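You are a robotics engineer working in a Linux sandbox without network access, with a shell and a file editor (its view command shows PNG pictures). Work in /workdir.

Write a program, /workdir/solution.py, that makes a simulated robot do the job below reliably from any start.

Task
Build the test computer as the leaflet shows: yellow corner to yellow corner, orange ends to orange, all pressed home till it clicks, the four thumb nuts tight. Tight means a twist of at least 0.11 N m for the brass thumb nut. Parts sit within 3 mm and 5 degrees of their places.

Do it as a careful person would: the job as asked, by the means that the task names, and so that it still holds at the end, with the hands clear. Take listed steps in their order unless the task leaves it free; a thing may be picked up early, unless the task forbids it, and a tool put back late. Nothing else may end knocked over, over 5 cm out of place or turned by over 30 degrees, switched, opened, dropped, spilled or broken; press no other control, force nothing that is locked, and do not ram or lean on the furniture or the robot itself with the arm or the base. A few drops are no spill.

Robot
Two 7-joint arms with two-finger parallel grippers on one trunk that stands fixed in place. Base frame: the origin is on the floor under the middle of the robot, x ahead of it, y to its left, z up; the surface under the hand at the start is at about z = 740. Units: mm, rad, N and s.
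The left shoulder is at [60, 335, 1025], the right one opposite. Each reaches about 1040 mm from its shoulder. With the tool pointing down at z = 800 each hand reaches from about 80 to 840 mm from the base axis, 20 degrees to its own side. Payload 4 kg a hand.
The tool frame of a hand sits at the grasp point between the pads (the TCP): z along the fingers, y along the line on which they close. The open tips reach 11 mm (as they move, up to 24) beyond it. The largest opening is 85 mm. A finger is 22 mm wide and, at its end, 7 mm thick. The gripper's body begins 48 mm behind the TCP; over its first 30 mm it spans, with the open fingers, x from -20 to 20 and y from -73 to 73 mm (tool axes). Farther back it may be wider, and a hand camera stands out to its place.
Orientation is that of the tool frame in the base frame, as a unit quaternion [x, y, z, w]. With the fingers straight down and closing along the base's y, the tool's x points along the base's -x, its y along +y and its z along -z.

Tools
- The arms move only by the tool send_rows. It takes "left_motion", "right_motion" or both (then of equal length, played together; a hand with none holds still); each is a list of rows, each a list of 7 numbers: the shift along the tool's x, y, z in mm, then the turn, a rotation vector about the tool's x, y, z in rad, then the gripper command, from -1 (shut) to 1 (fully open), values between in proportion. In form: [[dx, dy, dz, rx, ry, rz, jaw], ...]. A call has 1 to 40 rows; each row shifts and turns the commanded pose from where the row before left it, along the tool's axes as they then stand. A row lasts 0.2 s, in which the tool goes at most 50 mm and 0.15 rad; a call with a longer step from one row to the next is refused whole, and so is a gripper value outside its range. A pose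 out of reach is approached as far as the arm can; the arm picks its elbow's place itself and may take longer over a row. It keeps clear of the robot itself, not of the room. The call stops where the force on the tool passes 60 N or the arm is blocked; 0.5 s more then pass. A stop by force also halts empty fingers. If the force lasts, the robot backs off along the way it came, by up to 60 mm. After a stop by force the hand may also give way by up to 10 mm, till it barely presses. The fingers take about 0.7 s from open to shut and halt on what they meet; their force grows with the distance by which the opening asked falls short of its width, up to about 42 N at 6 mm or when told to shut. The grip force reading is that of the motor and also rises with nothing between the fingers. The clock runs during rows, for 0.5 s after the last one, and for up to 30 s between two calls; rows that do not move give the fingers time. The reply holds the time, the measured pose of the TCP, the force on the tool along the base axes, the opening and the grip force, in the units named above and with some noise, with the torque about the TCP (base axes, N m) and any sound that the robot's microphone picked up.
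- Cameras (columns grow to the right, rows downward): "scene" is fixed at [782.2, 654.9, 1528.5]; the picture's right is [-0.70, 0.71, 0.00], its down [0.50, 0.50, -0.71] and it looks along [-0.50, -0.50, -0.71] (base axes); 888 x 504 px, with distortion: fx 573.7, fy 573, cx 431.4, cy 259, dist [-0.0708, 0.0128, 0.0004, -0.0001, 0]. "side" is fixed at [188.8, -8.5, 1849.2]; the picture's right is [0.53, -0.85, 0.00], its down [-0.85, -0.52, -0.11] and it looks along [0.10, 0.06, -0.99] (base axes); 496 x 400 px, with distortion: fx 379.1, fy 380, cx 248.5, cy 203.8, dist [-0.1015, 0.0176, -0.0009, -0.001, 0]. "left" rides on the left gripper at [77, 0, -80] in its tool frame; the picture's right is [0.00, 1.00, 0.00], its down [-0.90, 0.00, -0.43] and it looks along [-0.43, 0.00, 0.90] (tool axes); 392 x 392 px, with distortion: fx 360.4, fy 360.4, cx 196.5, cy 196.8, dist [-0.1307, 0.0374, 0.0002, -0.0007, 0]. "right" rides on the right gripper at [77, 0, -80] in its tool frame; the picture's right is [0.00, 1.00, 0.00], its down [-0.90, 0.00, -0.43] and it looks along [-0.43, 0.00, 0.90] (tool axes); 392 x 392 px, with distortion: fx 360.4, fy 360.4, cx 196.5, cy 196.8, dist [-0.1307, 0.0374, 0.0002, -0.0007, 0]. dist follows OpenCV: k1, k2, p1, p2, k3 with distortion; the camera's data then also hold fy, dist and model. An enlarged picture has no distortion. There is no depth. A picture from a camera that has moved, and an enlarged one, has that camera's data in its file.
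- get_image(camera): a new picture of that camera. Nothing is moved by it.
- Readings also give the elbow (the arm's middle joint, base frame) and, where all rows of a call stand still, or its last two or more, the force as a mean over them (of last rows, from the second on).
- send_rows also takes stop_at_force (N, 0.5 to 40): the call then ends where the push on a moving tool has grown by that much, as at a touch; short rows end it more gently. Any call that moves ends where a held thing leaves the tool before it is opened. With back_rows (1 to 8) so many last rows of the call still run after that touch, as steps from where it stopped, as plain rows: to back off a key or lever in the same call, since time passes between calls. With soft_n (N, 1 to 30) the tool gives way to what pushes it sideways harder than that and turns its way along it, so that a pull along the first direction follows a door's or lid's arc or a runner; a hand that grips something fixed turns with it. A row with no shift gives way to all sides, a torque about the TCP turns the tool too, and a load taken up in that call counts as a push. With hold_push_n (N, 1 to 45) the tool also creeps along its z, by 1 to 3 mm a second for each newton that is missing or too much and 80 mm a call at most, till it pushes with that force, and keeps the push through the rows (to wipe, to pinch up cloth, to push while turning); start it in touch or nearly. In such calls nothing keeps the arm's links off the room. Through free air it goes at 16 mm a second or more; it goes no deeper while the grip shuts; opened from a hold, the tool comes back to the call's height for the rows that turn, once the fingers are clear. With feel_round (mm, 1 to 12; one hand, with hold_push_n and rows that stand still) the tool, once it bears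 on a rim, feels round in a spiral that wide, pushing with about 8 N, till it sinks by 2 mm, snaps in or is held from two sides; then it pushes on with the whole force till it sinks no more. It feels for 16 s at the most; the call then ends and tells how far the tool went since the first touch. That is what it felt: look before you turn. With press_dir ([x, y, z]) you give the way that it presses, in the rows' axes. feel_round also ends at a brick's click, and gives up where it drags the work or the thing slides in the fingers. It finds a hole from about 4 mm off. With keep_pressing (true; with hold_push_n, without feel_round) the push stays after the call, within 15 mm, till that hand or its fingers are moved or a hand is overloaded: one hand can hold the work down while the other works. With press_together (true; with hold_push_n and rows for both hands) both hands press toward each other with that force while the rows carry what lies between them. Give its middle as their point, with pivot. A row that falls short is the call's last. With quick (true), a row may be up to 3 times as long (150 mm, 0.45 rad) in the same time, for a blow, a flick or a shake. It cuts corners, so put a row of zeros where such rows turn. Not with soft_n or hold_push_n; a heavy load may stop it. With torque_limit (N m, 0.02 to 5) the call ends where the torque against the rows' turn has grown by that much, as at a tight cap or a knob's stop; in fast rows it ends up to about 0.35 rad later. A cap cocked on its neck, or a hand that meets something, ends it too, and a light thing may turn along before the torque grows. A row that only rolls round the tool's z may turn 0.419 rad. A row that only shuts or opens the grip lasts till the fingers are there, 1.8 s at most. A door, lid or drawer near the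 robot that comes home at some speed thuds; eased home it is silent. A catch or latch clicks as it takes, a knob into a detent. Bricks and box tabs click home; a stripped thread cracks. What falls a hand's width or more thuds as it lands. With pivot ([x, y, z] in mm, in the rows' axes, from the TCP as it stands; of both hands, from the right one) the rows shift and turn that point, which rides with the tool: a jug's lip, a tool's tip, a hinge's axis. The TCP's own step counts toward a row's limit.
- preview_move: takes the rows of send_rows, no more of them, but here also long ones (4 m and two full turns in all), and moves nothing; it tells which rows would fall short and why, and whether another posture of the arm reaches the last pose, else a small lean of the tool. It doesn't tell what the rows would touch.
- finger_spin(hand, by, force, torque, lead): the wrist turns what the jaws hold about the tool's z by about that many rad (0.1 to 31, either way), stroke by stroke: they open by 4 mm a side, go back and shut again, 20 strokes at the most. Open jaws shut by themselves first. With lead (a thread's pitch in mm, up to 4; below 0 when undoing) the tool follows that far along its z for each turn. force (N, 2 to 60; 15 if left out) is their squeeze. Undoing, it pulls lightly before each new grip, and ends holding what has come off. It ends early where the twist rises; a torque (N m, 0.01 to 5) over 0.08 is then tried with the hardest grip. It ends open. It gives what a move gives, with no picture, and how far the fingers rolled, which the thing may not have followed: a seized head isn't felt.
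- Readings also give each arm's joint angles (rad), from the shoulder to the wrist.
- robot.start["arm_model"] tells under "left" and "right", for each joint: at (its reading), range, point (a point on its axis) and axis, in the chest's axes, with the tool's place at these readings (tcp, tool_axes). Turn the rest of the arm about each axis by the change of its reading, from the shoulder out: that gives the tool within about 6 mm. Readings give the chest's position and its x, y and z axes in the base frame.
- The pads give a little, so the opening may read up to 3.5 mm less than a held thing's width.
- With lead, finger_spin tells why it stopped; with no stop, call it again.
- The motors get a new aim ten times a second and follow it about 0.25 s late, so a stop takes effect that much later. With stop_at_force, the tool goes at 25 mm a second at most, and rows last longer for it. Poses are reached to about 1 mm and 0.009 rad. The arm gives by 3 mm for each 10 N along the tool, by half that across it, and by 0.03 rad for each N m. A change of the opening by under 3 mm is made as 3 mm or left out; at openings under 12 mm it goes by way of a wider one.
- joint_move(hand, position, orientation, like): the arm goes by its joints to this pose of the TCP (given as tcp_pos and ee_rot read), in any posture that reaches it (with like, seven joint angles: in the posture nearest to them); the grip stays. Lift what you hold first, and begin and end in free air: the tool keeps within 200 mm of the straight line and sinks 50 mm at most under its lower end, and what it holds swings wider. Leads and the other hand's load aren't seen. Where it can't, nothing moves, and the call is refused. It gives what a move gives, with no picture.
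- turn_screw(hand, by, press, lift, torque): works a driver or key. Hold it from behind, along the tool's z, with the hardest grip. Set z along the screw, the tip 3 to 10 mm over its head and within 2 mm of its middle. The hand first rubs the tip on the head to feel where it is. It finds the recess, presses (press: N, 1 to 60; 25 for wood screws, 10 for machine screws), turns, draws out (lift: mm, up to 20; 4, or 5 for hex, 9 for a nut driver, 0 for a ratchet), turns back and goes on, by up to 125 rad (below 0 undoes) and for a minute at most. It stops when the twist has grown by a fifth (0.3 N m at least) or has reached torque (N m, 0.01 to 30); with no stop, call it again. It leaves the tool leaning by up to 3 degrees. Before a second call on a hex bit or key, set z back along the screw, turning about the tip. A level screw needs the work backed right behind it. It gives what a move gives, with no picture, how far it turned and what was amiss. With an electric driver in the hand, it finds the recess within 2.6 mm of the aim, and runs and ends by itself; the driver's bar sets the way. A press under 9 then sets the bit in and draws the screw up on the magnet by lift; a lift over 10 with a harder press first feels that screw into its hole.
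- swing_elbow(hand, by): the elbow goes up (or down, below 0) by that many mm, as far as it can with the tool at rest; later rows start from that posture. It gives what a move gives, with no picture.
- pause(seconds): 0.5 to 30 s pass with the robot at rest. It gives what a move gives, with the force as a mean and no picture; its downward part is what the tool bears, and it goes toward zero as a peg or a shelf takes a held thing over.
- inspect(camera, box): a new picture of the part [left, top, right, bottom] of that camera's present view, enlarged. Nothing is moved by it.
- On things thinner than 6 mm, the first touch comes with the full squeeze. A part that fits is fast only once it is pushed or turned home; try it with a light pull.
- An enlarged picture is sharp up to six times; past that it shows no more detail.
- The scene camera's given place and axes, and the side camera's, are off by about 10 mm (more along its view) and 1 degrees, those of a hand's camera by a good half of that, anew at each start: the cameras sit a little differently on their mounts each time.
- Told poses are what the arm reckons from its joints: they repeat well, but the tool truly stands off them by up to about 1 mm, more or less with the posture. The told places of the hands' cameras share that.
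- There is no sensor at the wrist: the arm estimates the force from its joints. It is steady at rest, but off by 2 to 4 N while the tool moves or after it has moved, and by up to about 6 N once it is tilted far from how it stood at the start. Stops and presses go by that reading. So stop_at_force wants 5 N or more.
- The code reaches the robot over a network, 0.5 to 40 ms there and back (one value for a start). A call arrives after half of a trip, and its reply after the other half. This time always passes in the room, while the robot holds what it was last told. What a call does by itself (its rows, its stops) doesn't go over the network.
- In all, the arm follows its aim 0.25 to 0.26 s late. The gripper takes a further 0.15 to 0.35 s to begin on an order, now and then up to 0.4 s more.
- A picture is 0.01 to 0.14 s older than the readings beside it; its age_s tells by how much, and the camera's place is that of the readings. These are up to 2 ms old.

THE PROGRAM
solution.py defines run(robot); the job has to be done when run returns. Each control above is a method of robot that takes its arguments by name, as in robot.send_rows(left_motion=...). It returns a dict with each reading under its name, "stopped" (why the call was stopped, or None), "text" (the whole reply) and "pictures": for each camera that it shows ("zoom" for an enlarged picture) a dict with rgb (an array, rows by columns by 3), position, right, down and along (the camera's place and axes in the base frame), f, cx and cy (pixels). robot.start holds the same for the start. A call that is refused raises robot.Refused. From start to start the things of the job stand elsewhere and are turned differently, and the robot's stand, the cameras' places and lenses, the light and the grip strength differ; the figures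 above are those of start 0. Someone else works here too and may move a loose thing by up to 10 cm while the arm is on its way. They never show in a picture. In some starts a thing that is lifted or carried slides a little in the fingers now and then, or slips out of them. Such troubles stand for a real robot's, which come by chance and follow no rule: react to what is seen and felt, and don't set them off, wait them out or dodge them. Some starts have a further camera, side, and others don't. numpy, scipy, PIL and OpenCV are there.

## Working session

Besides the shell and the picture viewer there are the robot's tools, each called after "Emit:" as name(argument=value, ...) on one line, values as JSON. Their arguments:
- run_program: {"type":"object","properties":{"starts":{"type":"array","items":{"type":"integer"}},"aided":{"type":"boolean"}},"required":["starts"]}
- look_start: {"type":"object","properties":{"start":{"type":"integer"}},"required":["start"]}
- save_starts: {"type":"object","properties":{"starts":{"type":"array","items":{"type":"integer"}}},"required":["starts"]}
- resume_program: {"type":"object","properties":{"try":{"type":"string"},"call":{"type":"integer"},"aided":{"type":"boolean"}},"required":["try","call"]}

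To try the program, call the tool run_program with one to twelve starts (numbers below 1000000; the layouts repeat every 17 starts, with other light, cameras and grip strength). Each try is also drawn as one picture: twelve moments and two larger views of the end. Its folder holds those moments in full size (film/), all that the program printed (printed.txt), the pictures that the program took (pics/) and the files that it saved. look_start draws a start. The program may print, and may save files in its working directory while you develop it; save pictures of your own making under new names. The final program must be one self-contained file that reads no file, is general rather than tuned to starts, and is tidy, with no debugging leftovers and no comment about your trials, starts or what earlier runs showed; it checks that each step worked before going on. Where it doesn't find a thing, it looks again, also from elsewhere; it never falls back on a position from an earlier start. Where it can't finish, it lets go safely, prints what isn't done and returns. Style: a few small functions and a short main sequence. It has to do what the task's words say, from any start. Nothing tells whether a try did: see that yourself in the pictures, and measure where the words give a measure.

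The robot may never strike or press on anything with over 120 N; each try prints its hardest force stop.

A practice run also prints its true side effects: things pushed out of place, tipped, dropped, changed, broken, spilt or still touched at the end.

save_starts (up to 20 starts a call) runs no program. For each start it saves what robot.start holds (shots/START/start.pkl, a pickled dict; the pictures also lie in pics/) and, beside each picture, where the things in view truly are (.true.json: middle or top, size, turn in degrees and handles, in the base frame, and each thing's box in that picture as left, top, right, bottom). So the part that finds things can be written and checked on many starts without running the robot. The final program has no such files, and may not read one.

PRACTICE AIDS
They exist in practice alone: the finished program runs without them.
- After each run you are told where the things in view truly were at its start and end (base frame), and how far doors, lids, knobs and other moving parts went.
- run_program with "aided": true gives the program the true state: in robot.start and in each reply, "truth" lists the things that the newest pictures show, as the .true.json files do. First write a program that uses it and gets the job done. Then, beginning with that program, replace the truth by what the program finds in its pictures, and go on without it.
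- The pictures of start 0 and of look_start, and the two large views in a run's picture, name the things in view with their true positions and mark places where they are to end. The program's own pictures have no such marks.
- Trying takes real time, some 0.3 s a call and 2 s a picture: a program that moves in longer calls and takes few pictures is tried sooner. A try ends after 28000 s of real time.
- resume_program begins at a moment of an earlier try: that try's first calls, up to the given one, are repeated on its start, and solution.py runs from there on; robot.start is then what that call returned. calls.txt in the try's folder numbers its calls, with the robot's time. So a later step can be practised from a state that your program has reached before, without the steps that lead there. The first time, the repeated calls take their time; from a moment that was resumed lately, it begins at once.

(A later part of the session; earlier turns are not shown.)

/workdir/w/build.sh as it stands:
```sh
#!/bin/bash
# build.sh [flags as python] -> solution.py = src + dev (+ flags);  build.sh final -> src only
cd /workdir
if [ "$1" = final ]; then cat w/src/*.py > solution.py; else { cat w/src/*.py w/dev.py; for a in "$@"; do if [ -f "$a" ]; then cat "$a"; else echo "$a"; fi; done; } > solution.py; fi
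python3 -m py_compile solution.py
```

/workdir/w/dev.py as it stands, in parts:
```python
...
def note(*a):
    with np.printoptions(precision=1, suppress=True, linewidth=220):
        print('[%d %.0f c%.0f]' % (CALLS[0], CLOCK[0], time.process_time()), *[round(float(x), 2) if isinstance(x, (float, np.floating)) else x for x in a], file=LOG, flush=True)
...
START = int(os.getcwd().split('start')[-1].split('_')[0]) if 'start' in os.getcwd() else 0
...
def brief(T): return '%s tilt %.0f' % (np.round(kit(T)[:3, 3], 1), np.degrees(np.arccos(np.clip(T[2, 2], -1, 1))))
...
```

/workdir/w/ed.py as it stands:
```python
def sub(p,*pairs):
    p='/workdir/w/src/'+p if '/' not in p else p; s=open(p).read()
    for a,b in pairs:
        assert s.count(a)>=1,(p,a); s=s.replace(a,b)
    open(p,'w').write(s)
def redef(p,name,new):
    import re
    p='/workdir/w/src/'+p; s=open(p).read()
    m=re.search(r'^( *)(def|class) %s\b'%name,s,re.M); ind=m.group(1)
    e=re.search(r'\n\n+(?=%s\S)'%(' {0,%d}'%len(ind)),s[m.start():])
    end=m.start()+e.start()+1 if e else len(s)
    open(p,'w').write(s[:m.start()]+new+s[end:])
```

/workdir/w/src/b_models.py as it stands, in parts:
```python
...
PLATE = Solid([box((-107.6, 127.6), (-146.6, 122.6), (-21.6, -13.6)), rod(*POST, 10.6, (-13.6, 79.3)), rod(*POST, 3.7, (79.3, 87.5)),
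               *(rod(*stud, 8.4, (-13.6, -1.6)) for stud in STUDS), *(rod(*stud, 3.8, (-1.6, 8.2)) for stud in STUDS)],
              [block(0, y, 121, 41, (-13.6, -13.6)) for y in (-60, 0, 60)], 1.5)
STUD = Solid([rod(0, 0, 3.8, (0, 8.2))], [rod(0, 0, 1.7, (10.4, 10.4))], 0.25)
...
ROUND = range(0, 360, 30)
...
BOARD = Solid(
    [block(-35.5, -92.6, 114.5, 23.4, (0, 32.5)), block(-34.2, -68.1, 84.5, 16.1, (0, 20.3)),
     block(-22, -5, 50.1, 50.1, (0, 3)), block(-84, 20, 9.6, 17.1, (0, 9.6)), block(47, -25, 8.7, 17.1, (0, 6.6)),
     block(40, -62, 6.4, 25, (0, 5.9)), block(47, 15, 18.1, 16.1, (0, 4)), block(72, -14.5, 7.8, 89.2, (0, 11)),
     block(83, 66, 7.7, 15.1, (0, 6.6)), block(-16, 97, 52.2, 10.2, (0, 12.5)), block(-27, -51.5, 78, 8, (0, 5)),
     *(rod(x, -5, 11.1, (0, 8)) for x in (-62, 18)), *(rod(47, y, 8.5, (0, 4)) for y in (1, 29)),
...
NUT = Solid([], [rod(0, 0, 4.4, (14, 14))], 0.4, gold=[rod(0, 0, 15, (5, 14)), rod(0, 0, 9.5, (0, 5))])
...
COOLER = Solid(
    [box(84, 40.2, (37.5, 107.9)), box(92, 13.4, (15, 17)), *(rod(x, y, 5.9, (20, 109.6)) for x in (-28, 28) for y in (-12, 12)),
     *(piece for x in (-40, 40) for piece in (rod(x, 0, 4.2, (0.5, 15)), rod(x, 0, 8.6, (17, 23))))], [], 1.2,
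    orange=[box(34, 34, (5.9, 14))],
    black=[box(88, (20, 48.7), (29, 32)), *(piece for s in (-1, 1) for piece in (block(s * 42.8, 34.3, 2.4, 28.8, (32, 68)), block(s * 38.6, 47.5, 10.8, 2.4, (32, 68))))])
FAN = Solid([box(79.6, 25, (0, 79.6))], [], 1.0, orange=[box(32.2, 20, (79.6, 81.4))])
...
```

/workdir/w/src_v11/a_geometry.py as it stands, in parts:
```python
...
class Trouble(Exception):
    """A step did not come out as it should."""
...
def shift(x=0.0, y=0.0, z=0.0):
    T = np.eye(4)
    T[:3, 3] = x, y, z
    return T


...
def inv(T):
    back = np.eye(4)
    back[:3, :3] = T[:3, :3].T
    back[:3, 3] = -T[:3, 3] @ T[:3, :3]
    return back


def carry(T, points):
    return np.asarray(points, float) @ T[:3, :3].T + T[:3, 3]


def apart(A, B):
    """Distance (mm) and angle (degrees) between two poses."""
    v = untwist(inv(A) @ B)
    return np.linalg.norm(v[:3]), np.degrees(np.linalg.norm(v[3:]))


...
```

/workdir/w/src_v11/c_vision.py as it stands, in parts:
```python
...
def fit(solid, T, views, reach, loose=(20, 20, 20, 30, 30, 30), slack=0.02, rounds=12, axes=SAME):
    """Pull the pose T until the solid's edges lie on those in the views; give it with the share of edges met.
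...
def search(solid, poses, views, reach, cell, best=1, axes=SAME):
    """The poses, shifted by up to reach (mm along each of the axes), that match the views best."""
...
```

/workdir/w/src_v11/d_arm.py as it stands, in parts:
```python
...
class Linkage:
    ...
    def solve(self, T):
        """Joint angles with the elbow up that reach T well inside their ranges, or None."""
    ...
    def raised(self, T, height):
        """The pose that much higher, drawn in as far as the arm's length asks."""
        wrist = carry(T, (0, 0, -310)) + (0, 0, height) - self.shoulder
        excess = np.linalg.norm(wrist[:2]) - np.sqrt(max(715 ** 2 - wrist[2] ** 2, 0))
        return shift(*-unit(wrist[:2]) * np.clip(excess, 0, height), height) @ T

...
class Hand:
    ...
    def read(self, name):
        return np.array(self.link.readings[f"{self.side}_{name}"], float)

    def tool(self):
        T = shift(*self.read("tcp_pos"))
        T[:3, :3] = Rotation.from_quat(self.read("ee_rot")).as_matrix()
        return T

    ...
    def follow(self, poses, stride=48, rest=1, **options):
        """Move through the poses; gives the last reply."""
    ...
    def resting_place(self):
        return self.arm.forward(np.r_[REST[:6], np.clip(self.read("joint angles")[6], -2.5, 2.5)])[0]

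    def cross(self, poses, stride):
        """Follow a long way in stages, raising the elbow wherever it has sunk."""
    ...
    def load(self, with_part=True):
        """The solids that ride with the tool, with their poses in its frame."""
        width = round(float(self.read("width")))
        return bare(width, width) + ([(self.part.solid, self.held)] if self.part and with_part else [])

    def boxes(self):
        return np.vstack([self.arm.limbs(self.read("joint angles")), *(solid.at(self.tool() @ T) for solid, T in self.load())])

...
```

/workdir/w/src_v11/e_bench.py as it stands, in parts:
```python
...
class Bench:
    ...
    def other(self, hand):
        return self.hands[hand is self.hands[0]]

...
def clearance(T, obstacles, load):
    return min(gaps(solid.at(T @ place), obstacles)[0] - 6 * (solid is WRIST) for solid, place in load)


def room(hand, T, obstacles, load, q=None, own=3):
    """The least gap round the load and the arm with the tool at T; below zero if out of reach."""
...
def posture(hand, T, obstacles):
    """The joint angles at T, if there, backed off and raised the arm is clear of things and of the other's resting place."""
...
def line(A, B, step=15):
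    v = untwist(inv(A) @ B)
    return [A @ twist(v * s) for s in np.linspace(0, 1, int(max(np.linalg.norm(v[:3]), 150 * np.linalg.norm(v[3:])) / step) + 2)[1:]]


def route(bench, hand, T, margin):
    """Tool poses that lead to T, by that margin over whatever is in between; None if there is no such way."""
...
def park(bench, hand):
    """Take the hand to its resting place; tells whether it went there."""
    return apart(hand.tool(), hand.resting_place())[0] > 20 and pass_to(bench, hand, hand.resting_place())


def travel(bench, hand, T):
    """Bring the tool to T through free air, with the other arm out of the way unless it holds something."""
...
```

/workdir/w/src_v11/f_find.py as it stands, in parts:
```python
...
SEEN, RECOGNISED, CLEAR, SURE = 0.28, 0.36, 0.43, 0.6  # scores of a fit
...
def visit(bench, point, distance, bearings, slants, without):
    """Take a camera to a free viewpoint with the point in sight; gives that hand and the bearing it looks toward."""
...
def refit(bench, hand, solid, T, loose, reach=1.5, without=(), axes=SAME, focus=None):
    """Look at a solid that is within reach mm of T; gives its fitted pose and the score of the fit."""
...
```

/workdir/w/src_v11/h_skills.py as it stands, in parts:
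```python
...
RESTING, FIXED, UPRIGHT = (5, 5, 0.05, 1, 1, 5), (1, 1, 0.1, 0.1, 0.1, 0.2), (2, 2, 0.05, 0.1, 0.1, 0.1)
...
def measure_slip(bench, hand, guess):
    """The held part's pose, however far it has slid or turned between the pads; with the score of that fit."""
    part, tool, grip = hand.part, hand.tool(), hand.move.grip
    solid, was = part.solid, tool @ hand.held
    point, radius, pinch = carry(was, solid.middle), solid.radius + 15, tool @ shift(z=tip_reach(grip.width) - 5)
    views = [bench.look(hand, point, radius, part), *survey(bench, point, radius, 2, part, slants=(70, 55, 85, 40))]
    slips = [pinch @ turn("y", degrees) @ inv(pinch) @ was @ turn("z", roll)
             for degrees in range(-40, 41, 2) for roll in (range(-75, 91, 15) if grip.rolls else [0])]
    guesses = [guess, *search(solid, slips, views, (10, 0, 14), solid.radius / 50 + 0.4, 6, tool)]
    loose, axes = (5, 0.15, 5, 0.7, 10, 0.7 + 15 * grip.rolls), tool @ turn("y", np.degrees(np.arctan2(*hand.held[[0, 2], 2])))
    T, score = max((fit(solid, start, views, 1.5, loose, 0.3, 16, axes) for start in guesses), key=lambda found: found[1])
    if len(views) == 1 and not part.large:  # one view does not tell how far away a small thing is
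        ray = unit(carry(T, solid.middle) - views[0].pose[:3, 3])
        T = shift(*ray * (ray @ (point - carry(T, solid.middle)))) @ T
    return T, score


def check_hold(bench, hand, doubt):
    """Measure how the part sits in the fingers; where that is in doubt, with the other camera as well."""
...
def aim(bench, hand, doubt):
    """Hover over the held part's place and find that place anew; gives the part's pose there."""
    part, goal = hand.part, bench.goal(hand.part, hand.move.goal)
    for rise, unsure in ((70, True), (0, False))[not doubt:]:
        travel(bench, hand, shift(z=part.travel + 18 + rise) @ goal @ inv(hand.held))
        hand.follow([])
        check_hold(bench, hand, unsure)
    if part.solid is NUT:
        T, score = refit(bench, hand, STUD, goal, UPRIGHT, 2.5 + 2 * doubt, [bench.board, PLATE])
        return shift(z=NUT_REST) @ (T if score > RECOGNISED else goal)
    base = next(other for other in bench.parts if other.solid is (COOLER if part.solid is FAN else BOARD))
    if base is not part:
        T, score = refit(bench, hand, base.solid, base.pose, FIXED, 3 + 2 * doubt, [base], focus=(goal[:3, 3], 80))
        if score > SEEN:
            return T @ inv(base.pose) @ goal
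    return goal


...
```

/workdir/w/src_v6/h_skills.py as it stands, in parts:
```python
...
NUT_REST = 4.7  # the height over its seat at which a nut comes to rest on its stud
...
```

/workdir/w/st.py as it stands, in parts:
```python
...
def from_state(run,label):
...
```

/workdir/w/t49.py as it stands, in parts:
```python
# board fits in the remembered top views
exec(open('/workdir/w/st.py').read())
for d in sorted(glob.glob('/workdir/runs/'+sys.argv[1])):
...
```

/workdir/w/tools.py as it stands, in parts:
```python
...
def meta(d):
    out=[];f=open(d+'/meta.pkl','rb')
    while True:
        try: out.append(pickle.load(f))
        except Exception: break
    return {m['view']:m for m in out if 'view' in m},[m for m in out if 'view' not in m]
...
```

```bash
cd /workdir; cat w/show.sh; ls runs | tail -30; cat w/st.py
```

```text
#!/bin/bash
# show.sh run part-index [width]
awk -v k="$2" '/CHECKPOINT/{on=($0 ~ "before " k " ")} on' /workdir/runs/$1/log.txt | grep -vE "CHECKPOINT|  watch$|heard snap" | sed -E 's/^\[([0-9]+) [^]]*\] +/\1 /; s/ +/ /g; s/\[ /[/g' | cut -c1-${3:-170}
032_start134
033_start1023
034_start1023
035_start1020
035_start1021
035_start1022
035_start1024
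035_start1025
035_start1026
035_start1028
035_start1029
035_start1035
036_start1030
036_start1031
036_start1032
036_start1036
036_start1040
036_start1044
036_start1050
036_start1051
036_start1060
037_start1037
037_start1039
037_start1041
037_start1042
037_start1043
037_start1046
037_start1047
037_start1049
037_start1052
exec(open('/workdir/w/tools.py').read())
import gzip
class FakeRobot:
    class Refused(Exception): pass
    def __init__(self,start): self.start=start
def from_state(run,label):
    for f in sorted(glob.glob('/workdir/runs/%s/state_*.pkl'%run),key=os.path.getmtime):
        st=pickle.load(gzip.open(f,'rb'))
        if st['label'].startswith('before %d '%label): break
    else: return None
    b=Bench(FakeRobot(st['start'])); b.frame=st['frame']; b.leaflet=globals()[st['leaflet'][0]],st['leaflet'][1]
    for p,d in zip(b.parts,st['parts']): vars(p).update(d)
    for h,d in zip(b.hands,st['hands']):
        vars(h).update(d); b.link.readings[h.side+'_joint angles']=list(REST)
    return b
def sm(m): return '%s c%.0f w%.0f o%.0f g%.0f'%(m.hand.side[0],m.cost,m.grip.width,m.opening,slant(m.goal@m.place))
def sname(solid): return next((k for k, v in globals().items() if v is solid and k.isupper()), '?')
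def why(b,part,pose,top=8,limit=66):
    things=b.things(part); out=[]; P_=Planner(b,part)
    for i,g in enumerate(part.grips):
        T=pose@g.pose
        if slant(T)>limit or not len(g.shifts[0]): continue
        mv=g.shifts[0]@T[:3,:3].T
        G=[(gaps(s.at(T),o.at(P),mv)-6*(s is WRIST),sname(o),sname(s)) for s,_ in bare(g.width,min(g.width+5,85)) for o,P in things]
        A=np.array([x[0] for x in G]); k=A.min(0).argmax(); j=A[:,k].argmin(); TT=T@shift(*g.shifts[0][k])
        ik=''.join(h.side[0] for h in b.hands if h.arm.solve(TT) is not None)
        rk=''.join(h.side[0] for h in b.hands if posture(h,TT,P_.obstacles) is not None)
        out.append((-A[j,k]+50*(not ik),'   grip %d w%.0f z %s y %s gap %.1f %s ik %s reach %s cost %.1f'%(i,g.width,np.round(T[:3,2],1),np.round(T[:3,1],1),A[j,k],G[j][1:],ik,rk,(P_.access(pose,g)[0]+g.shifts[1]).min())))
    for _,l in sorted(out)[:top]: print(l)
    print('   (%d grips, %d upright enough)'%(len(part.grips),len(out)))
def at_call(b,run,call):
    for l in open('/workdir/runs/%s/raw.txt'%run):
        m=re.match(r'\[(\d+) \S+ \w+ ([lr]) .*? w (\S+) \S+ q (\[[^]]*\])',l)
        if m and int(m[1])<=call:
            h=b.hands[m[2]=='r']; q=np.array(eval(m[4])); T=h.arm.forward(q)[0]; R=b.link.readings
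            R[h.side+'_joint angles'],R[h.side+'_tcp_pos'],R[h.side+'_ee_rot'],R[h.side+'_width']=q,T[:3,3],Rotation.from_matrix(T[:3,:3]).as_quat(),float(m[3])
    return b
```

```bash
cd /workdir; for r in runs/03[567]_*; do r=$(basename $r); echo "== $r"; w/show.sh $r 9 150 | grep -E "plan|TROUBLE|side check|spots|placed|put_away" ; done | cut -c1-150 | head -230
```

```text
== 035_start1020
745 plan beeper module [-50. -422.5 -22.2] tilt 90 DETOUR slant 31 left cost 11.0 w 24 open 38/38 slant at goal 20
780 plan beeper module [-51.4 260.3 -22.7] tilt 89 ready slant 39 left cost 17.5 w 12 open 26/26 slant at goal 50
797 side check 1 views 0.56 [-5.6 -0. 5.4] [50.8 -1.3 -41.6]
802 TROUBLE place the beeper module has slid too far in the fingers
802 put_away beeper module
823 plan beeper module [78.5 256.6 -28.7] tilt 0 ready slant 0 left cost 3.6 w 12 open 26/26 slant at goal 0
842 side check 2 views 0.57 [0.2 0. -0.7] [0.2 -1.3 0.7]
854 spots True
857 placed, clicks 1
== 035_start1021
745 plan beeper module [-160.2 -233.2 -20.9] tilt 125 DETOUR slant 35 left cost 14.2 w 5 open 19/19 slant at goal 50
749 TROUBLE grasp the beeper module is not where it was
764 plan beeper module [-163.6 -223.5 -32.5] tilt 91 DETOUR slant 11 left cost 7.4 w 12 open 26/26 slant at goal 11
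798 plan beeper module [-47.9 266.5 -22.6] tilt 89 ready slant 59 right cost 13.4 w 12 open 26/26 slant at goal 30
820 side check 2 views 0.52 [0.9 -0. -0.7] [13.3 3.2 21.7]
832 spots True
835 placed, clicks 1
== 035_start1022
658 plan beeper module [-178.2 -266. -32.9] tilt 88 DETOUR slant 19 right cost 9.2 w 24 open 38/38 slant at goal 19
690 plan beeper module [-30.9 266.7 -22. ] tilt 90 ready slant 40 left cost 18.0 w 12 open 26/26 slant at goal 50
715 side check 3 views 0.5 [-1.5 -0. 0.6] [4.3 -0.8 -3.7]
727 spots True
730 placed, clicks 1
== 035_start1024
756 plan beeper module [-94.1 -167.9 -21.5] tilt 90 DETOUR slant 20 left cost 8.0 w 12 open 26/26 slant at goal 20
790 plan beeper module [-40.2 270.8 -21.8] tilt 89 ready slant 50 left cost 15.4 w 12 open 26/26 slant at goal 40
813 side check 3 views 0.53 [0.8 0.1 -0.2] [-18.9 -0. -21.3]
825 spots True
828 placed, clicks 1
== 035_start1025
645 plan beeper module [-171.9 -96.8 -33.1] tilt 90 DETOUR slant 0 left cost 8.2 w 24 open 38/38 slant at goal 0
680 plan beeper module [-47. 270. -22.2] tilt 90 ready slant 60 right cost 13.3 w 12 open 26/26 slant at goal 30
706 side check 3 views 0.51 [1.3 -0. -1.4] [3.7 1.1 5.5]
730 spots True
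733 placed, clicks 1
== 035_start1026
718 plan beeper module [-139.5 -424.5 -21.8] tilt 90 DETOUR slant 11 right cost 8.0 w 12 open 21/26 slant at goal 11
750 plan beeper module [-45.7 250.7 -21.7] tilt 90 ready slant 50 left cost 17.7 w 12 open 21/26 slant at goal 40
771 side check 3 views 0.54 [1.2 0.1 -0.4] [-13.4 -0.3 -16.9]
783 spots True
786 placed, clicks 1
== 035_start1028
729 plan beeper module [-165.7 -359.4 -22.2] tilt 90 ready slant 60 left cost 15.8 w 12 open 26/26 slant at goal 30
755 side check 3 views 0.32 [0.7 -0.1 -0.2] [1. -6.8 0.8]
767 spots True
770 placed, clicks 1
== 035_start1029
672 plan beeper module [-110.3 -384.4 -21.4] tilt 92 DETOUR slant 4 right cost 7.1 w 12 open 21/26 slant at goal 4
708 plan beeper module [-33.6 270.2 -22. ] tilt 89 ready slant 60 left cost 16.8 w 12 open 21/26 slant at goal 30
728 side check 2 views 0.53 [0.9 -0.1 0.4] [-6. 2.2 -12. ]
728 TROUBLE travel out of the left arm's reach
728 put_away beeper module
751 plan beeper module [-29.6 261.2 -21.8] tilt 89 ready slant 40 left cost 17.7 w 12 open 26/26 slant at goal 50
777 side check 3 views 0.47 [-1.8 0.1 -0.4] [-12.8 -3.8 9.3]
791 spots True
794 placed, clicks 1
== 035_start1035
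840 plan beeper module [-14.3 -452.6 -33.4] tilt 91 DETOUR slant 4 right cost 9.7 w 24 open 38/38 slant at goal 4
872 plan beeper module [130. 264.1 -22.4] tilt 89 ready slant 40 left cost 22.0 w 12 open 21/26 slant at goal 50
896 side check 3 views 0.56 [-1.4 -0.1 1. ] [16.3 4.8 -14.2]
901 TROUBLE place the beeper module has slid too far in the fingers
901 put_away beeper module
944 plan beeper module [110.8 250.1 -26.4] tilt 74 DETOUR slant 5 left cost 4.6 w 12 open 26/26 slant at goal 5
976 plan beeper module [116.2 268.9 -22.7] tilt 89 ready slant 59 right cost 12.2 w 12 open 26/26 slant at goal 30
980 TROUBLE grasp the beeper module is not where it was
1036 plan beeper module [61.7 306.6 -22.5] tilt 89 ready slant 40 left cost 23.7 w 12 open 17/26 slant at goal 50
1050 TROUBLE send the beeper module has left the fingers
1102 plan beeper module [157.8 245.6 -22.3] tilt 90 ready slant 40 left cost 20.2 w 12 open 17/26 slant at goal 50
1124 side check 3 views 0.5 [-0.1 -0. -0. ] [0.9 -0.6 -0.9]
1136 spots True
1139 placed, clicks 1
== 036_start1030
659 plan beeper module [-122. -156.6 -21.9] tilt 90 DETOUR slant 4 left cost 6.2 w 12 open 26/26 slant at goal 4
695 plan beeper module [-46.9 267.2 -21.6] tilt 90 ready slant 60 right cost 13.3 w 12 open 26/26 slant at goal 30
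721 side check 2 views 0.45 [1.2 0.1 -0.5] [-6.9 2.3 -11.5]
721 TROUBLE travel out of the right arm's reach
721 put_away beeper module
743 plan beeper module [79.6 261.8 -27.7] tilt 0 ready slant 0 left cost 3.5 w 12 open 26/26 slant at goal 0
763 side check 2 views 0.5 [-0.8 0.1 0.2] [-1.1 0.2 -0.4]
779 spots False
788 side check 2 views 0.51 [-0.2 -0. -4.7] [0.2 5.4 0.8]
800 spots True
803 placed, clicks 1
== 036_start1031
847 plan beeper module [-115.8 -349.1 -22. ] tilt 89 DETOUR slant 4 left cost 6.5 w 12 open 26/26 slant at goal 4
881 plan beeper module [-50.9 262.9 -21.8] tilt 92 ready slant 32 left cost 22.1 w 12 open 17/26 slant at goal 60
905 side check 3 views 0.34 [1.6 0.1 0.7] [-4.8 5.7 2.2]
919 spots True
922 placed, clicks 1
== 036_start1032
696 plan beeper module [-151.6 -436.6 -15.2] tilt 180 DETOUR slant 50 right cost 17.2 w 11 open 16/25 slant at goal 40
727 plan beeper module [-48.9 267.4 -21.9] tilt 89 ready slant 49 right cost 15.4 w 12 open 26/21 slant at goal 40
747 side check 1 views 0.51 [-5. -0. 9.] [11.2 1.1 15.1]
747 TROUBLE travel out of the right arm's reach
747 put_away beeper module
767 plan beeper module [-32.6 257.2 -21.7] tilt 91 ready slant 51 right cost 17.0 w 12 open 26/21 slant at goal 40
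770 TROUBLE grasp the beeper module is not where it was
800 plan beeper module [-69.4 203.4 -22.5] tilt 89 ready slant 29 right cost 22.2 w 12 open 21/26 slant at goal 60
817 side check 1 views 0.57 [-4.9 -0.1 6. ] [-46.1 -1.1 25.9]
817 TROUBLE travel out of the right arm's reach
817 put_away beeper module
854 plan beeper module [-36.8 262. -25.8] tilt 74 ready slant 34 right cost 14.9 w 12 open 26/21 slant at goal 40
871 side check 1 views 0.78 [-6.4 -0. 9.4] [19. -0.9 -22.2]
887 spots False
892 TROUBLE travel the other arm is in the way
896 TROUBLE travel the other arm is in the way
897 TROUBLE travel no free way for the left arm
897 side check 2 views 0.48 [3.6 0. -3.8] [-26.7 1.6 30.6]
897 TROUBLE travel out of the right arm's reach
897 put_away beeper module
915 plan beeper module [-37.7 264.6 -22.2] tilt 88 ready slant 48 right cost 14.7 w 12 open 26/26 slant at goal 40
937 side check 2 views 0.47 [0.7 -0.1 0.8] [2.3 -1.4 2.4]
949 spots True
952 placed, clicks 1
== 036_start1036
698 plan beeper module [-140.6 -395.7 -22.2] tilt 89 DETOUR slant 11 right cost 7.9 w 12 open 21/26 slant at goal 0
730 plan beeper module [-49.5 267.4 -22.3] tilt 89 ready slant 39 left cost 17.6 w 12 open 26/26 slant at goal 50
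753 side check 3 views 0.5 [-0.1 -0.2 -0.5] [3.6 -1.3 -2.9]
766 spots True
769 placed, clicks 1
== 036_start1040
835 plan beeper module [-149.6 -294.8 -21.6] tilt 89 DETOUR slant 9 left cost 9.4 w 24 open 38/38 slant at goal 9
868 plan beeper module [-50.8 262.3 -22.4] tilt 89 ready slant 39 left cost 16.7 w 12 open 26/26 slant at goal 50
891 side check 3 views 0.48 [-0. -0.1 -0.4] [-8.1 -2.7 7.4]
904 spots True
907 placed, clicks 1
== 036_start1044
801 plan beeper module [-174.5 -319. -16. ] tilt 179 ready slant 21 right cost 7.7 w 5 open 19/17 slant at goal 78 left cost 8.0 w 12 open 26/26 slant
827 side check 3 views 0.53 [0.7 0.1 -3. ] [-0.4 -0.9 0.1]
853 side check 3 views 0.48 [-0.2 -0. 0.2] [-0.4 0.5 -0. ]
870 spots False
882 side check 3 views 0.45 [2.8 -0.1 -1.8] [0.5 23.8 -0.7]
896 spots True
899 placed, clicks 1
== 036_start1050
704 plan beeper module [-152.4 -439.1 -38.8] tilt 69 DETOUR slant 9 right cost 15.9 w 12 open 17/26 slant at goal 9
739 plan beeper module [99.5 271.1 -22.2] tilt 89 ready slant 49 left cost 15.7 w 12 open 26/26 slant at goal 40
762 side check 2 views 0.42 [1.8 -0. -0.1] [-7.5 -5.8 -7. ]
767 side check 1 views 0.42 [-10.3 0. 12.4] [0.2 -5.2 0.2]
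777 spots False
789 side check 3 views 0.51 [10.8 -0. -12.6] [1. 9.3 2.7]
823 spots True
826 placed, clicks 1
== 036_start1051
689 plan beeper module [-171. -136.4 -33.2] tilt 90 DETOUR slant 0 left cost 8.7 w 24 open 38/38 slant at goal 0
730 plan beeper module [-46.9 268.9 -22.5] tilt 89 ready slant 59 right cost 14.0 w 12 open 26/26 slant at goal 30
760 side check 3 views 0.53 [0.6 -0. -0.7] [7.7 1.5 12.6]
775 spots True
778 placed, clicks 1
== 036_start1060
759 plan beeper module [-139.7 -424.1 -22.3] tilt 90 DETOUR slant 11 right cost 9.2 w 24 open 38/38 slant at goal 11
791 plan beeper module [-44. 270.9 -22.3] tilt 89 ready slant 49 left cost 15.4 w 12 open 26/26 slant at goal 40
814 side check 3 views 0.53 [0.7 0.1 -0.4] [9.3 -0.1 11.6]
826 spots True
829 placed, clicks 1
== 037_start1037
797 plan beeper module [-50.8 -422. -21.4] tilt 90 DETOUR slant 32 left cost 10.7 w 24 open 38/38 slant at goal 20
831 plan beeper module [-51.4 261.6 -21.8] tilt 89 ready slant 39 left cost 17.0 w 12 open 26/26 slant at goal 50
847 side check 1 views 0.79 [2.9 -0.2 1.9] [20.4 18.7 -23.4] 
863 spots False
867 side check 1 views 0.67 [-5. 0.1 -3.7] [-23.8 -43.2 15.5] 
867 TROUBLE travel out of the left arm's reach
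867 put_away beeper module
890 plan beeper module [-48.4 260.6 -22. ] tilt 90 ready slant 40 left cost 18.9 w 12 open 26/26 slant at goal 50
904 side check 1 views 0.52 [-0.5 -0. -0.4] [6.3 -0.3 -5.6] 
915 spots True
918 placed, clicks 1
== 037_start1039
755 plan beeper module [-177.9 -266.3 -32.9] tilt 89 DETOUR slant 19 right cost 9.3 w 24 open 38/38 slant at goal 19
788 plan beeper module [-32.5 268.9 -22.6] tilt 90 ready slant 41 left cost 18.5 w 12 open 26/26 slant at goal 50
814 side check 3 views 0.53 [0.3 -0.1 -1.1] [7.8 -1.8 -5.7] 
826 spots True
829 placed, clicks 1
== 037_start1041
699 plan beeper module [-94.1 -167.4 -22.4] tilt 90 DETOUR slant 1 left cost 8.5 w 24 open 38/38 slant at goal 1
736 plan beeper module [-47.4 250.8 -22.2] tilt 89 ready slant 39 left cost 18.1 w 12 open 26/26 slant at goal 50
760 side check 3 views 0.45 [0.1 -0.1 -0.7] [0.4 -1. -0.3] 
772 spots True
775 placed, clicks 1
== 037_start1042
658 plan beeper module [-172. -97. -32.9] tilt 90 DETOUR slant 0 left cost 8.1 w 24 open 38/38 slant at goal 0
695 plan beeper module [-47.1 267.9 -21.7] tilt 89 ready slant 59 right cost 12.5 w 12 open 26/26 slant at goal 30
722 side check 3 views 0.54 [0.1 -0.1 -0.5] [4.4 2.6 7.4] 
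736 spots True
739 placed, clicks 1
== 037_start1043
817 plan beeper module [-139.6 -424. -21.7] tilt 90 DETOUR slant 11 right cost 8.2 w 12 open 21/26 slant at goal 11
851 plan beeper module [-50.8 256.8 -20.4] tilt 90 ready slant 40 left cost 15.8 w 12 open 26/26 slant at goal 50
865 TROUBLE send the beeper module has left the fingers
916 plan beeper module [-64.3 183.5 -21.7] tilt 89 ready slant 49 right cost 15.0 w 12 open 26/26 slant at goal 40
930 TROUBLE travel out of the right arm's reach
930 put_away beeper module
996 plan beeper module [-63.3 182.5 -21.4] tilt 88 ready slant 48 right cost 16.0 w 12 open 26/26 slant at goal 40
1010 TROUBLE travel out of the right arm's reach
1010 put_away beeper module
1078 plan beeper module [-62.3 183.7 -21.6] tilt 89 ready slant 49 right cost 17.4 w 12 open 26/26 slant at goal 40
1092 TROUBLE travel out of the right arm's reach
1092 put_away beeper module
1159 plan beeper module [-61.4 183.4 -19.7] tilt 94 DETOUR slant 5 left cost 4.6 w 12 open 26/26 slant at goal 5
1193 plan beeper module [-51. 254.7 -21.9] tilt 88 ready slant 39 left cost 21.2 w 12 open 26/26 slant at goal 50
1216 side check 2 views 0.46 [-0.5 -0.1 1.3] [-1.1 -1.7 1.8] 
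1242 spots False
1250 side check 2 views 0.4 [0.4 0.1 0.7] [41.6 1.9 -33.3] 
1250 TROUBLE travel out of the left arm's reach
1250 put_away beeper module
1318 plan beeper module [76.3 262.9 -27.3] tilt 0 ready slant 0 left cost 3.7 w 12 open 26/26 slant at goal 0
1337 side check 2 views 0.57 [-0.6 0.2 0.2] [0.1 2.3 -1.1] 
1349 spots True
1352 placed, clicks 1
== 037_start1046
880 plan beeper module [-109.8 -384.5 -20.9] tilt 92 DETOUR slant 4 right cost 6.7 w 12 open 21/26 slant at goal 4
917 plan beeper module [-33.5 270.7 -22.1] tilt 89 ready slant 60 left cost 17.1 w 12 open 17/26 slant at goal 30
937 side check 2 views 0.53 [2.3 0. -1.6] [-3.1 2.8 -6.6] 
953 spots False
963 side check 3 views 0.54 [-2.5 0.1 -2.4] [-1.5 -11.2 -0.2] 
977 spots True
980 placed, clicks 1
== 037_start1047
742 plan beeper module [-122.2 -156.2 -22.1] tilt 90 DETOUR slant 4 left cost 6.3 w 12 open 26/26 slant at goal 4
776 plan beeper module [-47. 267.8 -23. ] tilt 89 ready slant 59 right cost 14.2 w 12 open 26/26 slant at goal 30
805 side check 3 views 0.52 [1.3 -0.2 -0.7] [15.2 2.4 24.9] 
819 spots True
822 placed, clicks 1
== 037_start1049
789 plan beeper module [-150.1 -435.6 -15.6] tilt 179 DETOUR slant 1 right cost 5.6 w 12 open 26/26 slant at goal 1
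821 plan beeper module [100.7 259. -4.3] tilt 180 DETOUR slant 40 right cost 14.3 w 5 open 19/19 slant at goal 50
853 plan beeper module [-48.9 267.7 -21.6] tilt 90 ready slant 50 right cost 16.9 w 12 open 21/26 slant at goal 40
872 side check 1 views 0.35 [3.2 -0. 2. ] [-65.9 11.6 -60.1] 
872 TROUBLE travel out of the right arm's reach
```

```bash
cd /workdir; cat w/tools.py | head -60; cat w/ed.py; grep -h "survey measure_slip" runs/03[567]_*/log.txt | wc -l; grep -c "survey measure_slip" runs/03[567]_*/log.txt | grep -v ":0"; for r in runs/03[567]_*; do grep -H -A1 "survey measure_slip" $r/log.txt | grep "side check" | cut -c6-110; done
```

```text
import glob,pickle,sys,os,re,time
import numpy as np
for _f in sorted(glob.glob('/workdir/w/src/[a-y]_*.py')): exec(compile(open(_f).read(),_f,'exec'))
from PIL import Image,ImageDraw
from scipy.optimize import least_squares
np.set_printoptions(precision=2,suppress=True,linewidth=200)
def load(run):
    S=pickle.load(open(glob.glob(f'/workdir/runs/{run}')[0]+'/shots.pkl','rb'))
    if 'start' in S:
        w={c:cast(S['start'][c]['rgb']) for c in ('left','right')}
        for p in S.values():
            if 'side' in p and 'tool' in p: p['white']=w[p['side']]
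    return S
def mkview(p,mount=None,screens=()):
    v=View(p,p['tool']@(p['mount'] if mount is None else mount),p.get('white',np.ones(3)),screens); v.tool=p['tool']; return v
def mont(ims,cols,out='/workdir/w/a.png',names=None,scale=1):
    w=max(i.shape[1] for i in ims);h=max(i.shape[0] for i in ims)
    W=Image.new('RGB',(w*cols,h*((len(ims)+cols-1)//cols)))
    for k,i in enumerate(ims):
        im=Image.fromarray(np.ascontiguousarray(i))
        if names: ImageDraw.Draw(im).text((3,3),names[k],fill=(255,0,255))
        W.paste(im,((k%cols)*w,(k//cols)*h))
    if scale!=1: W=W.resize((int(W.width*scale),int(W.height*scale)),Image.LANCZOS)
    W.save(out)
def overlay(v,things,k=1,gain=1):
    im=cv2.resize(np.clip(v.rgb.astype(float)*gain,0,255).astype(np.uint8),None,fx=k,fy=k,interpolation=cv2.INTER_CUBIC)
    for j,(s,T) in enumerate(things):
        for u in v.trace(s,T,v.visible_edges(s,T))[1]:
            x,y=np.round((u+.5)*k-.5).astype(int); im[y:y+1+(k>1),x:x+1+(k>1)]=[(255,0,255),(0,255,0),(0,255,255)][j%3]
    return im
def ortho(views,T,ar,br,res,tick=10,gain=1):
    "plane z=0 of frame T; image columns = frame x (ar), rows = frame y (br)"
    a=np.arange(*ar,res);b=np.arange(*br,res);A,B=np.meshgrid(a,b);P=carry(T,np.stack([A,B,A*0],-1))
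    im=np.zeros(A.shape+(3,),np.uint8);best=np.full(A.shape,-1e9)
    for v in views:
        u=v.project(P);q=np.where(v.inside(u,1),-np.abs(u-v.size/2).max(-1),-2e9);m=q>best
        im[m]=sample(np.clip(v.rgb*float(gain),0,255).astype(np.uint8),u)[m];best=np.maximum(best,q)
    im=Image.fromarray(im);d=ImageDraw.Draw(im)
    xs=np.arange(np.ceil(ar[0]/tick)*tick,ar[1],tick);ys=np.arange(np.ceil(br[0]/tick)*tick,br[1],tick)
    for x in xs:
        d.text(((x-ar[0])/res-6,1),'%g'%x,fill=(255,255,0))
        for y in ys: d.rectangle([(x-ar[0])/res,(y-br[0])/res]*2,fill=(255,0,255)); d.point([((x-ar[0])/res+i,(y-br[0])/res+j) for i,j in((1,0),(-1,0),(0,1),(0,-1))],fill=(255,0,255))
    for y in ys: d.text((1,(y-br[0])/res-5),'%g'%y,fill=(255,255,0))
    return np.array(im)
def refine(solid,groups,fixed=(),reaches=(1.5,1,.7,.5,.4,.3,.25,.2,.2),sig=1.0,freeT=True,sigT=(3,.02),flat=True):
    """groups: list of [T, views]; refine piece params (lo/hi faces) and per-group poses. returns solid, sd"""
    P=solid.drawn.copy();n=len(P);npc=len(solid.pieces);P0=P.copy()
    # params per piece: centre(3), half(3)
    for reach in reaches:
        s=Solid(P[:npc],P[npc:],solid.spacing)
        N=6*n+6*len(groups);H=np.zeros((N,N));g=np.zeros(N)
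        for gi,(T,views) in enumerate(groups):
            for v in views:
                rows=v.visible_edges(s,T)
                if len(rows)<3: continue
                pts,px,nr=v.trace(s,T,rows);pc=s.drawn[rows[:,0].astype(int)]
                rows=rows.copy();rows[:,1:4]=(carry(inv(T),pts)-pc[:,:3])/np.maximum(pc[:,3:6],1e-6)
                ray=carry(inv(v.pose),pts);sc=v.f/ray[:,2].mean();win=max(reach*sc,1.5)
                miss,d=v.nearest_edges(px,nr,win)
                pull=np.c_[nr,-(nr*ray[:,:2]).sum(1)/ray[:,2]]*v.f/ray[:,2:]@v.pose[:3,:3].T@T[:3,:3]
def sub(p,*pairs):
    p='/workdir/w/src/'+p if '/' not in p else p; s=open(p).read()
    for a,b in pairs:
        assert s.count(a)>=1,(p,a); s=s.replace(a,b)
    open(p,'w').write(s)
def redef(p,name,new):
    import re
    p='/workdir/w/src/'+p; s=open(p).read()
    m=re.search(r'^( *)(def|class) %s\b'%name,s,re.M); ind=m.group(1)
    e=re.search(r'\n\n+(?=%s\S)'%(' {0,%d}'%len(ind)),s[m.start():])
    end=m.start()+e.start()+1 if e else len(s)
    open(p,'w').write(s[:m.start()]+new+s[end:])
15
runs/037_start1037/log.txt:3
runs/037_start1041/log.txt:1
runs/037_start1043/log.txt:3
runs/037_start1046/log.txt:2
runs/037_start1049/log.txt:4
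runs/037_start1052/log.txt:2
037_start1037/log.txt-[847 1572 c175]   side check 1 views 0.79 [ 2.9 -0.2  1.9] [ 20.4  18.7 -23.4] 
037_start1037/log.txt-[867 1595 c176]   side check 1 views 0.67 [-5.   0.1 -3.7] [-23.8 -43.2  15.5] 
037_start1037/log.txt-[904 1653 c181]   side check 1 views 0.52 [-0.5 -0.  -0.4] [ 6.3 -0.3 -5.6] 
037_start1041/log.txt-[978 1730 c175]   side check 2 views 0.61 [ 0.9 -0.3 -1.3] [ 1.8 -1.   0.4] 
037_start1043/log.txt-[1216 2197 c329]   side check 2 views 0.46 [-0.5 -0.1  1.3] [-1.1 -1.7  1.8] 
037_start1043/log.txt-[1250 2238 c330]   side check 2 views 0.4 [0.4 0.1 0.7] [ 41.6   1.9 -33.3] 
037_start1043/log.txt-[1337 2363 c342]   side check 2 views 0.57 [-0.6  0.2  0.2] [ 0.1  2.3 -1.1] 
037_start1046/log.txt-[642 1220 c101]   side check 2 views 0.48 [ 0.1 -0.  -1.1] [ 0.3 -0.1  0.1] 
037_start1046/log.txt-[937 1672 c155]   side check 2 views 0.53 [ 2.3  0.  -1.6] [-3.1  2.8 -6.6] 
037_start1049/log.txt-[668 1248 c102]   side check 2 views 0.34 [-2.6 -0.1  4.2] [ 0.1  0.2 -0.2] 
037_start1049/log.txt-[872 1614 c330]   side check 1 views 0.35 [ 3.2 -0.   2. ] [-65.9  11.6 -60.1] 
037_start1049/log.txt-[916 1691 c339]   side check 2 views 0.44 [ 2.5  0.  -1.9] [-52.7  -1.6 -65.7] 
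037_start1049/log.txt-[961 1763 c344]   side check 2 views 0.32 [-1.6 -0.1  1.3] [ 0.6  3.  -0. ] 
037_start1052/log.txt-[724 1351 c142]   side check 1 views 0.49 [0.5 0.2 0.3] [11.2  3.6 12.8] 
037_start1052/log.txt-[979 1766 c195]   side check 1 views 0.42 [ 0.4 -0.1  0.3] [-2.9  0.9 -4.8] 
```

```bash
cd /workdir; cat > /tmp/e.py <<'EOF'
exec(open('/workdir/w/ed.py').read())
redef('h_skills.py','aim','''def on_show(bench, hand, T):
    """A free tool pose over T and toward the middle between the arms, where the other camera can see what is held."""
    obstacles, aside = bench.obstacles(), (T @ hand.held)[1, 3]
    poses = (shift(y=-share * aside) @ hand.arm.raised(T, 70) for share in (0.9, 0.6, 0.3, 0))
    return next((P for P in poses if clearance(P, obstacles, hand.load()) > 12 and posture(hand, P, obstacles) is not None), T)


def aim(bench, hand, doubt):
    """Hover over the held part's place and find that place anew; gives the part's pose there."""
    part, goal = hand.part, bench.goal(hand.part, hand.move.goal)
    for unsure in (True, False)[not doubt:]:
        T = shift(z=part.travel + 18) @ goal @ inv(hand.held)
        travel(bench, hand, on_show(bench, hand, T) if unsure else T)
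        hand.follow([])
        check_hold(bench, hand, unsure)
    if part.solid is NUT:
        T, score = refit(bench, hand, STUD, goal, UPRIGHT, 2.5 + 2 * doubt, [bench.board, PLATE])
        return shift(z=NUT_REST) @ (T if score > RECOGNISED else goal)
    base = next(other for other in bench.parts if other.solid is (COOLER if part.solid is FAN else BOARD))
    if base is not part:
        T, score = refit(bench, hand, base.solid, base.pose, FIXED, 3 + 2 * doubt, [base], focus=(goal[:3, 3], 80))
        if score > SEEN:
            return T @ inv(base.pose) @ goal
    return goal
''')
EOF
python3 /tmp/e.py
cat > w/t51.py <<'EOF'
exec(open('/workdir/w/st.py').read())
def metas(run):
    f=open('/workdir/runs/%s/meta.pkl'%run,'rb')
    while True:
        try: yield pickle.load(f)
        except EOFError: return
def put(b,h,T):
    q=h.arm.solve(T); R=b.link.readings
    if q is None: return False
    R[h.side+'_joint angles'],R[h.side+'_tcp_pos'],R[h.side+'_ee_rot']=q,T[:3,3],Rotation.from_matrix(T[:3,:3]).as_quat(); return True
def take_post(bench,hand,T):
    if room(hand,T,bench.other(hand).boxes(),hand.load(),own=0)<2: raise Trouble('way')
    if not (route(bench,hand,T,20) or route(bench,hand,T,6)): raise Trouble('route')
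for run in sorted(os.path.basename(r) for r in glob.glob('/workdir/runs/037_*')+glob.glob('/workdir/runs/036_*')):
    M=list(metas(run)); V={m['view']:m for m in M if 'view' in m}
    cps=[(int(re.match(r'\[(\d+)',l)[1]),int(re.search(r'before (\d+)',l)[1])) for l in open('/workdir/runs/%s/log.txt'%run) if 'CHECKPOINT' in l]
    seen=set()
    for m in M:
        if 'side_' not in m.get('label',''): continue
        call=int(m['label'].split('_')[0]); k=max(k for c,k in cps if c<call)
        if k in seen: continue
        seen.add(k)
        v=V[m['views'][0]]; b=from_state(run,k); part=b.parts[k]
        for h in b.hands:
            b.link.readings[h.side+'_width']=85; put(b,h,h.resting_place())
        h=b.hands[v['side']=='right']; h.part=part; part.pose=None; h.held=inv(v['tool'])@m['T0']; b.link.readings[h.side+'_width']=v['width']; b.active=h
        goal=b.goal(part,m['T0'])
        if apart(goal,m['T0'])[1]>30: continue
        T=shift(z=part.travel+18)@goal@inv(h.held); out=[]
        for P in (shift(z=70)@T,on_show(b,h,T)):
            if not put(b,h,P): out.append('unreachable'); continue
            pt=carry(P@h.held,part.solid.middle)
            hh,bear=visit(b,pt,min(260+part.solid.radius,380),ROUND,(70,55,85,40),(part,))
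            out.append('%s %s'%(np.round((P-T)[:3,3]),bear))
        print(run,call,part.name,h.side,len(m['views']),'|',*out,sep='  ',flush=True)
EOF
python3 w/t51.py
```

```text
Traceback (most recent call last):
  File "/workdir/w/t51.py", line 26, in <module>
    h=b.hands[v['side']=='right']; h.part=part; part.pose=None; h.held=inv(v['tool'])@m['T0']; b.link.readings[h.side+'_width']=v['width']; b.active=h
                                                                                      ~^^^^^^
KeyError: 'T0'
```

```bash
cd /workdir; sed -i "s/if 'side_' not in m.get('label',''): continue/if 'side_' not in m.get('label','') or 'T0' not in m: continue/" w/t51.py; python3 w/t51.py
```

```text
037_start1037  847  beeper module  left  1  |  [ 0.  0. 70.] None  [0. 0. 0.] None
037_start1037  1046  memory module  right  3  |  [ 0.  0. 70.] 270  [   0. -179.   70.] 240
037_start1039  814  beeper module  left  3  |  [ 0.  0. 70.] 120  [  0. -75.  70.] 120
037_start1041  541  chipset heat sink  right  3  |  [ 0.  0. 70.] 240  [ 0. 16. 70.] 240
037_start1041  760  beeper module  left  3  |  [ 0.  0. 70.] 120  [  0. -30.  70.] 120
037_start1042  722  beeper module  right  3  |  [ 0.  0. 70.] 240  [  0. -31.  70.] 240
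037_start1043  1216  beeper module  left  2  |  [ 0.  0. 70.] None  [  0. -30.  70.] 120
037_start1046  642  wireless module  right  2  |  [ 0.  0. 70.] 270  [  0. 266.  70.] 270
037_start1046  937  beeper module  left  2  |  [ 0.  0. 70.] 90  [  0. 151.  70.] 90
037_start1047  805  beeper module  right  3  |  [ 0.  0. 70.] 240  [  0. -74.  70.] 240
037_start1049  668  security module  right  2  |  [ 0.  0. 70.] 270  [  0. 322.  70.] 270
037_start1049  872  beeper module  right  1  |  [ 0.  0. 70.] None  [ 0.  0. 70.] None
037_start1052  724  beeper module  left  1  |  [ 0.  0. 70.] None  [  0. -29.  70.] None
```

```bash
cd /workdir; cp w/src_v11/h_skills.py w/src/h_skills.py; cat > /tmp/e.py <<'EOF'
exec(open('/workdir/w/ed.py').read())
sub('h_skills.py',('''        travel(bench, hand, shift(z=part.travel + 18 + rise) @ goal @ inv(hand.held))
''','''        T = shift(z=part.travel + 18) @ goal @ inv(hand.held)
        higher = hand.arm.raised(T, rise)
        travel(bench, hand, T if hand.arm.solve(higher) is None else higher)
'''),
('''    T, score = max((fit(solid, start, views, 1.5, loose, 0.3, 16, axes) for start in guesses), key=lambda found: found[1])
''','''    fits = [fit(solid, start, views, 1.5, loose, 0.3, 16, axes) for start in guesses]
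    T, score = max(fits, key=lambda found: found[1] - apart(found[0], was)[1] / 1500)
'''))
EOF
python3 /tmp/e.py
grep -h "left the fingers" runs/0[23][0-9]_*/log.txt | sed -E 's/.*TROUBLE send //' | sort | uniq -c | sort -rn; echo; grep -h "DEV DROP" runs/*/log.txt | sed -E 's/.*DEV DROP //; s/ \[.*//' | sort | uniq -c; ls -d runs/0[23][0-9]_* | wc -l; for r in runs/03[0-7]_*; do grep -H -E "left the fingers" $r/log.txt | sed -E 's/runs.//; s/.log.txt:/ /; s/TROUBLE send the //; s/has left the fingers//' ; done; grep -L "is built" runs/03[0-7]_*/printed.txt
```

```text
      9 the thumb nut has left the fingers
      8 the beeper module has left the fingers
      6 the processor has left the fingers
      5 the wireless module has left the fingers
      5 the memory module has left the fingers
      4 the mainboard has left the fingers
      2 the video card has left the fingers
      1 the security module has left the fingers
      1 the cooler fan has left the fingers
      1 the chipset heat sink has left the fingers
      1 the boot stick has left the fingers

      7 beeper module
      7 boot stick
     10 security module
      9 thumb nut
     10 wireless module
97
030_start124 [284 365 c47]   thumb nut 
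030_start132 [1227 1759 c159]   security module 
030_start132 [1572 2388 c261]   beeper module 
030_start134 [766 1252 c161]   beeper module 
032_start1018 [486 966 c85]   processor 
032_start1018 [633 1239 c155]   processor 
032_start1018 [1136 2030 c220]   memory module 
032_start126 [375 540 c70]   wireless module 
032_start126 [723 1188 c200]   beeper module 
034_start1023 [1116 1923 c2]   video card 
035_start1035 [469 924 c73]   processor 
035_start1035 [593 1123 c100]   chipset heat sink 
035_start1035 [1050 1921 c223]   beeper module 
037_start1037 [279 368 c69]   mainboard 
037_start1037 [536 1041 c100]   processor 
037_start1039 [1108 1903 c173]   thumb nut 
037_start1039 [1162 1991 c183]   thumb nut 
037_start1043 [248 322 c56]   mainboard 
037_start1043 [865 1686 c263]   beeper module 
037_start1043 [1448 2520 c349]   memory module 
037_start1046 [1035 1810 c161]   memory module 
037_start1047 [340 573 c66]   thumb nut 
runs/030_start126/printed.txt
runs/030_start132/printed.txt
runs/031_start128/printed.txt
runs/032_start1018/printed.txt
runs/032_start126/printed.txt
runs/033_start1023/printed.txt
runs/034_start1023/printed.txt
runs/036_start1060/printed.txt
```

```bash
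cd /workdir; cat > w/drop2.py <<'EOF'
SKIP_TIGHT, ONLY = True, (0, 4, 5, 6, 11, 12, 13, 14, 15)
DROPS = (('processor', 'memory module', 'cooler fan'), ('socket frame', 'chipset heat sink', 'tower cooler'), ('mainboard', 'processor', 'video card'),
         ('chipset heat sink', 'cooler fan', 'video card'), ('socket frame', 'memory module', 'tower cooler'))[START % 5]
def dev_drop(bench, hand):
    rng, part = np.random.default_rng(START * 100 + bench.parts.index(hand.part)), hand.part
    T = shift(z=part.travel + 18) @ bench.goal(part, hand.move.goal) @ inv(hand.held)
    if not bench.other(hand).part: park(bench, bench.other(hand))
    way = route(bench, hand, T, 20) or route(bench, hand, T, 6)
    fine = [P for A, B in zip([hand.tool()] + way, way) for P in line(A, B, 40)]
    k = int(rng.integers(1, max(len(fine) - 2, 2)))
    hand.cross(fine[:k], 48)
    part.last, hand.part, hand.opening = fine[min(k + 1, len(fine) - 1)] @ hand.held, None, min(hand.move.grip.width + 14, 85)
    hand.follow(fine[k:k + 2], rest=5)
    note('  DEV DROP', part.name, brief(part.last), k, 'of', len(fine))
    raise Trouble('dev drop')
EOF
w/build.sh 'WALL=70' w/drop2.py
```

```text
(no output)
```

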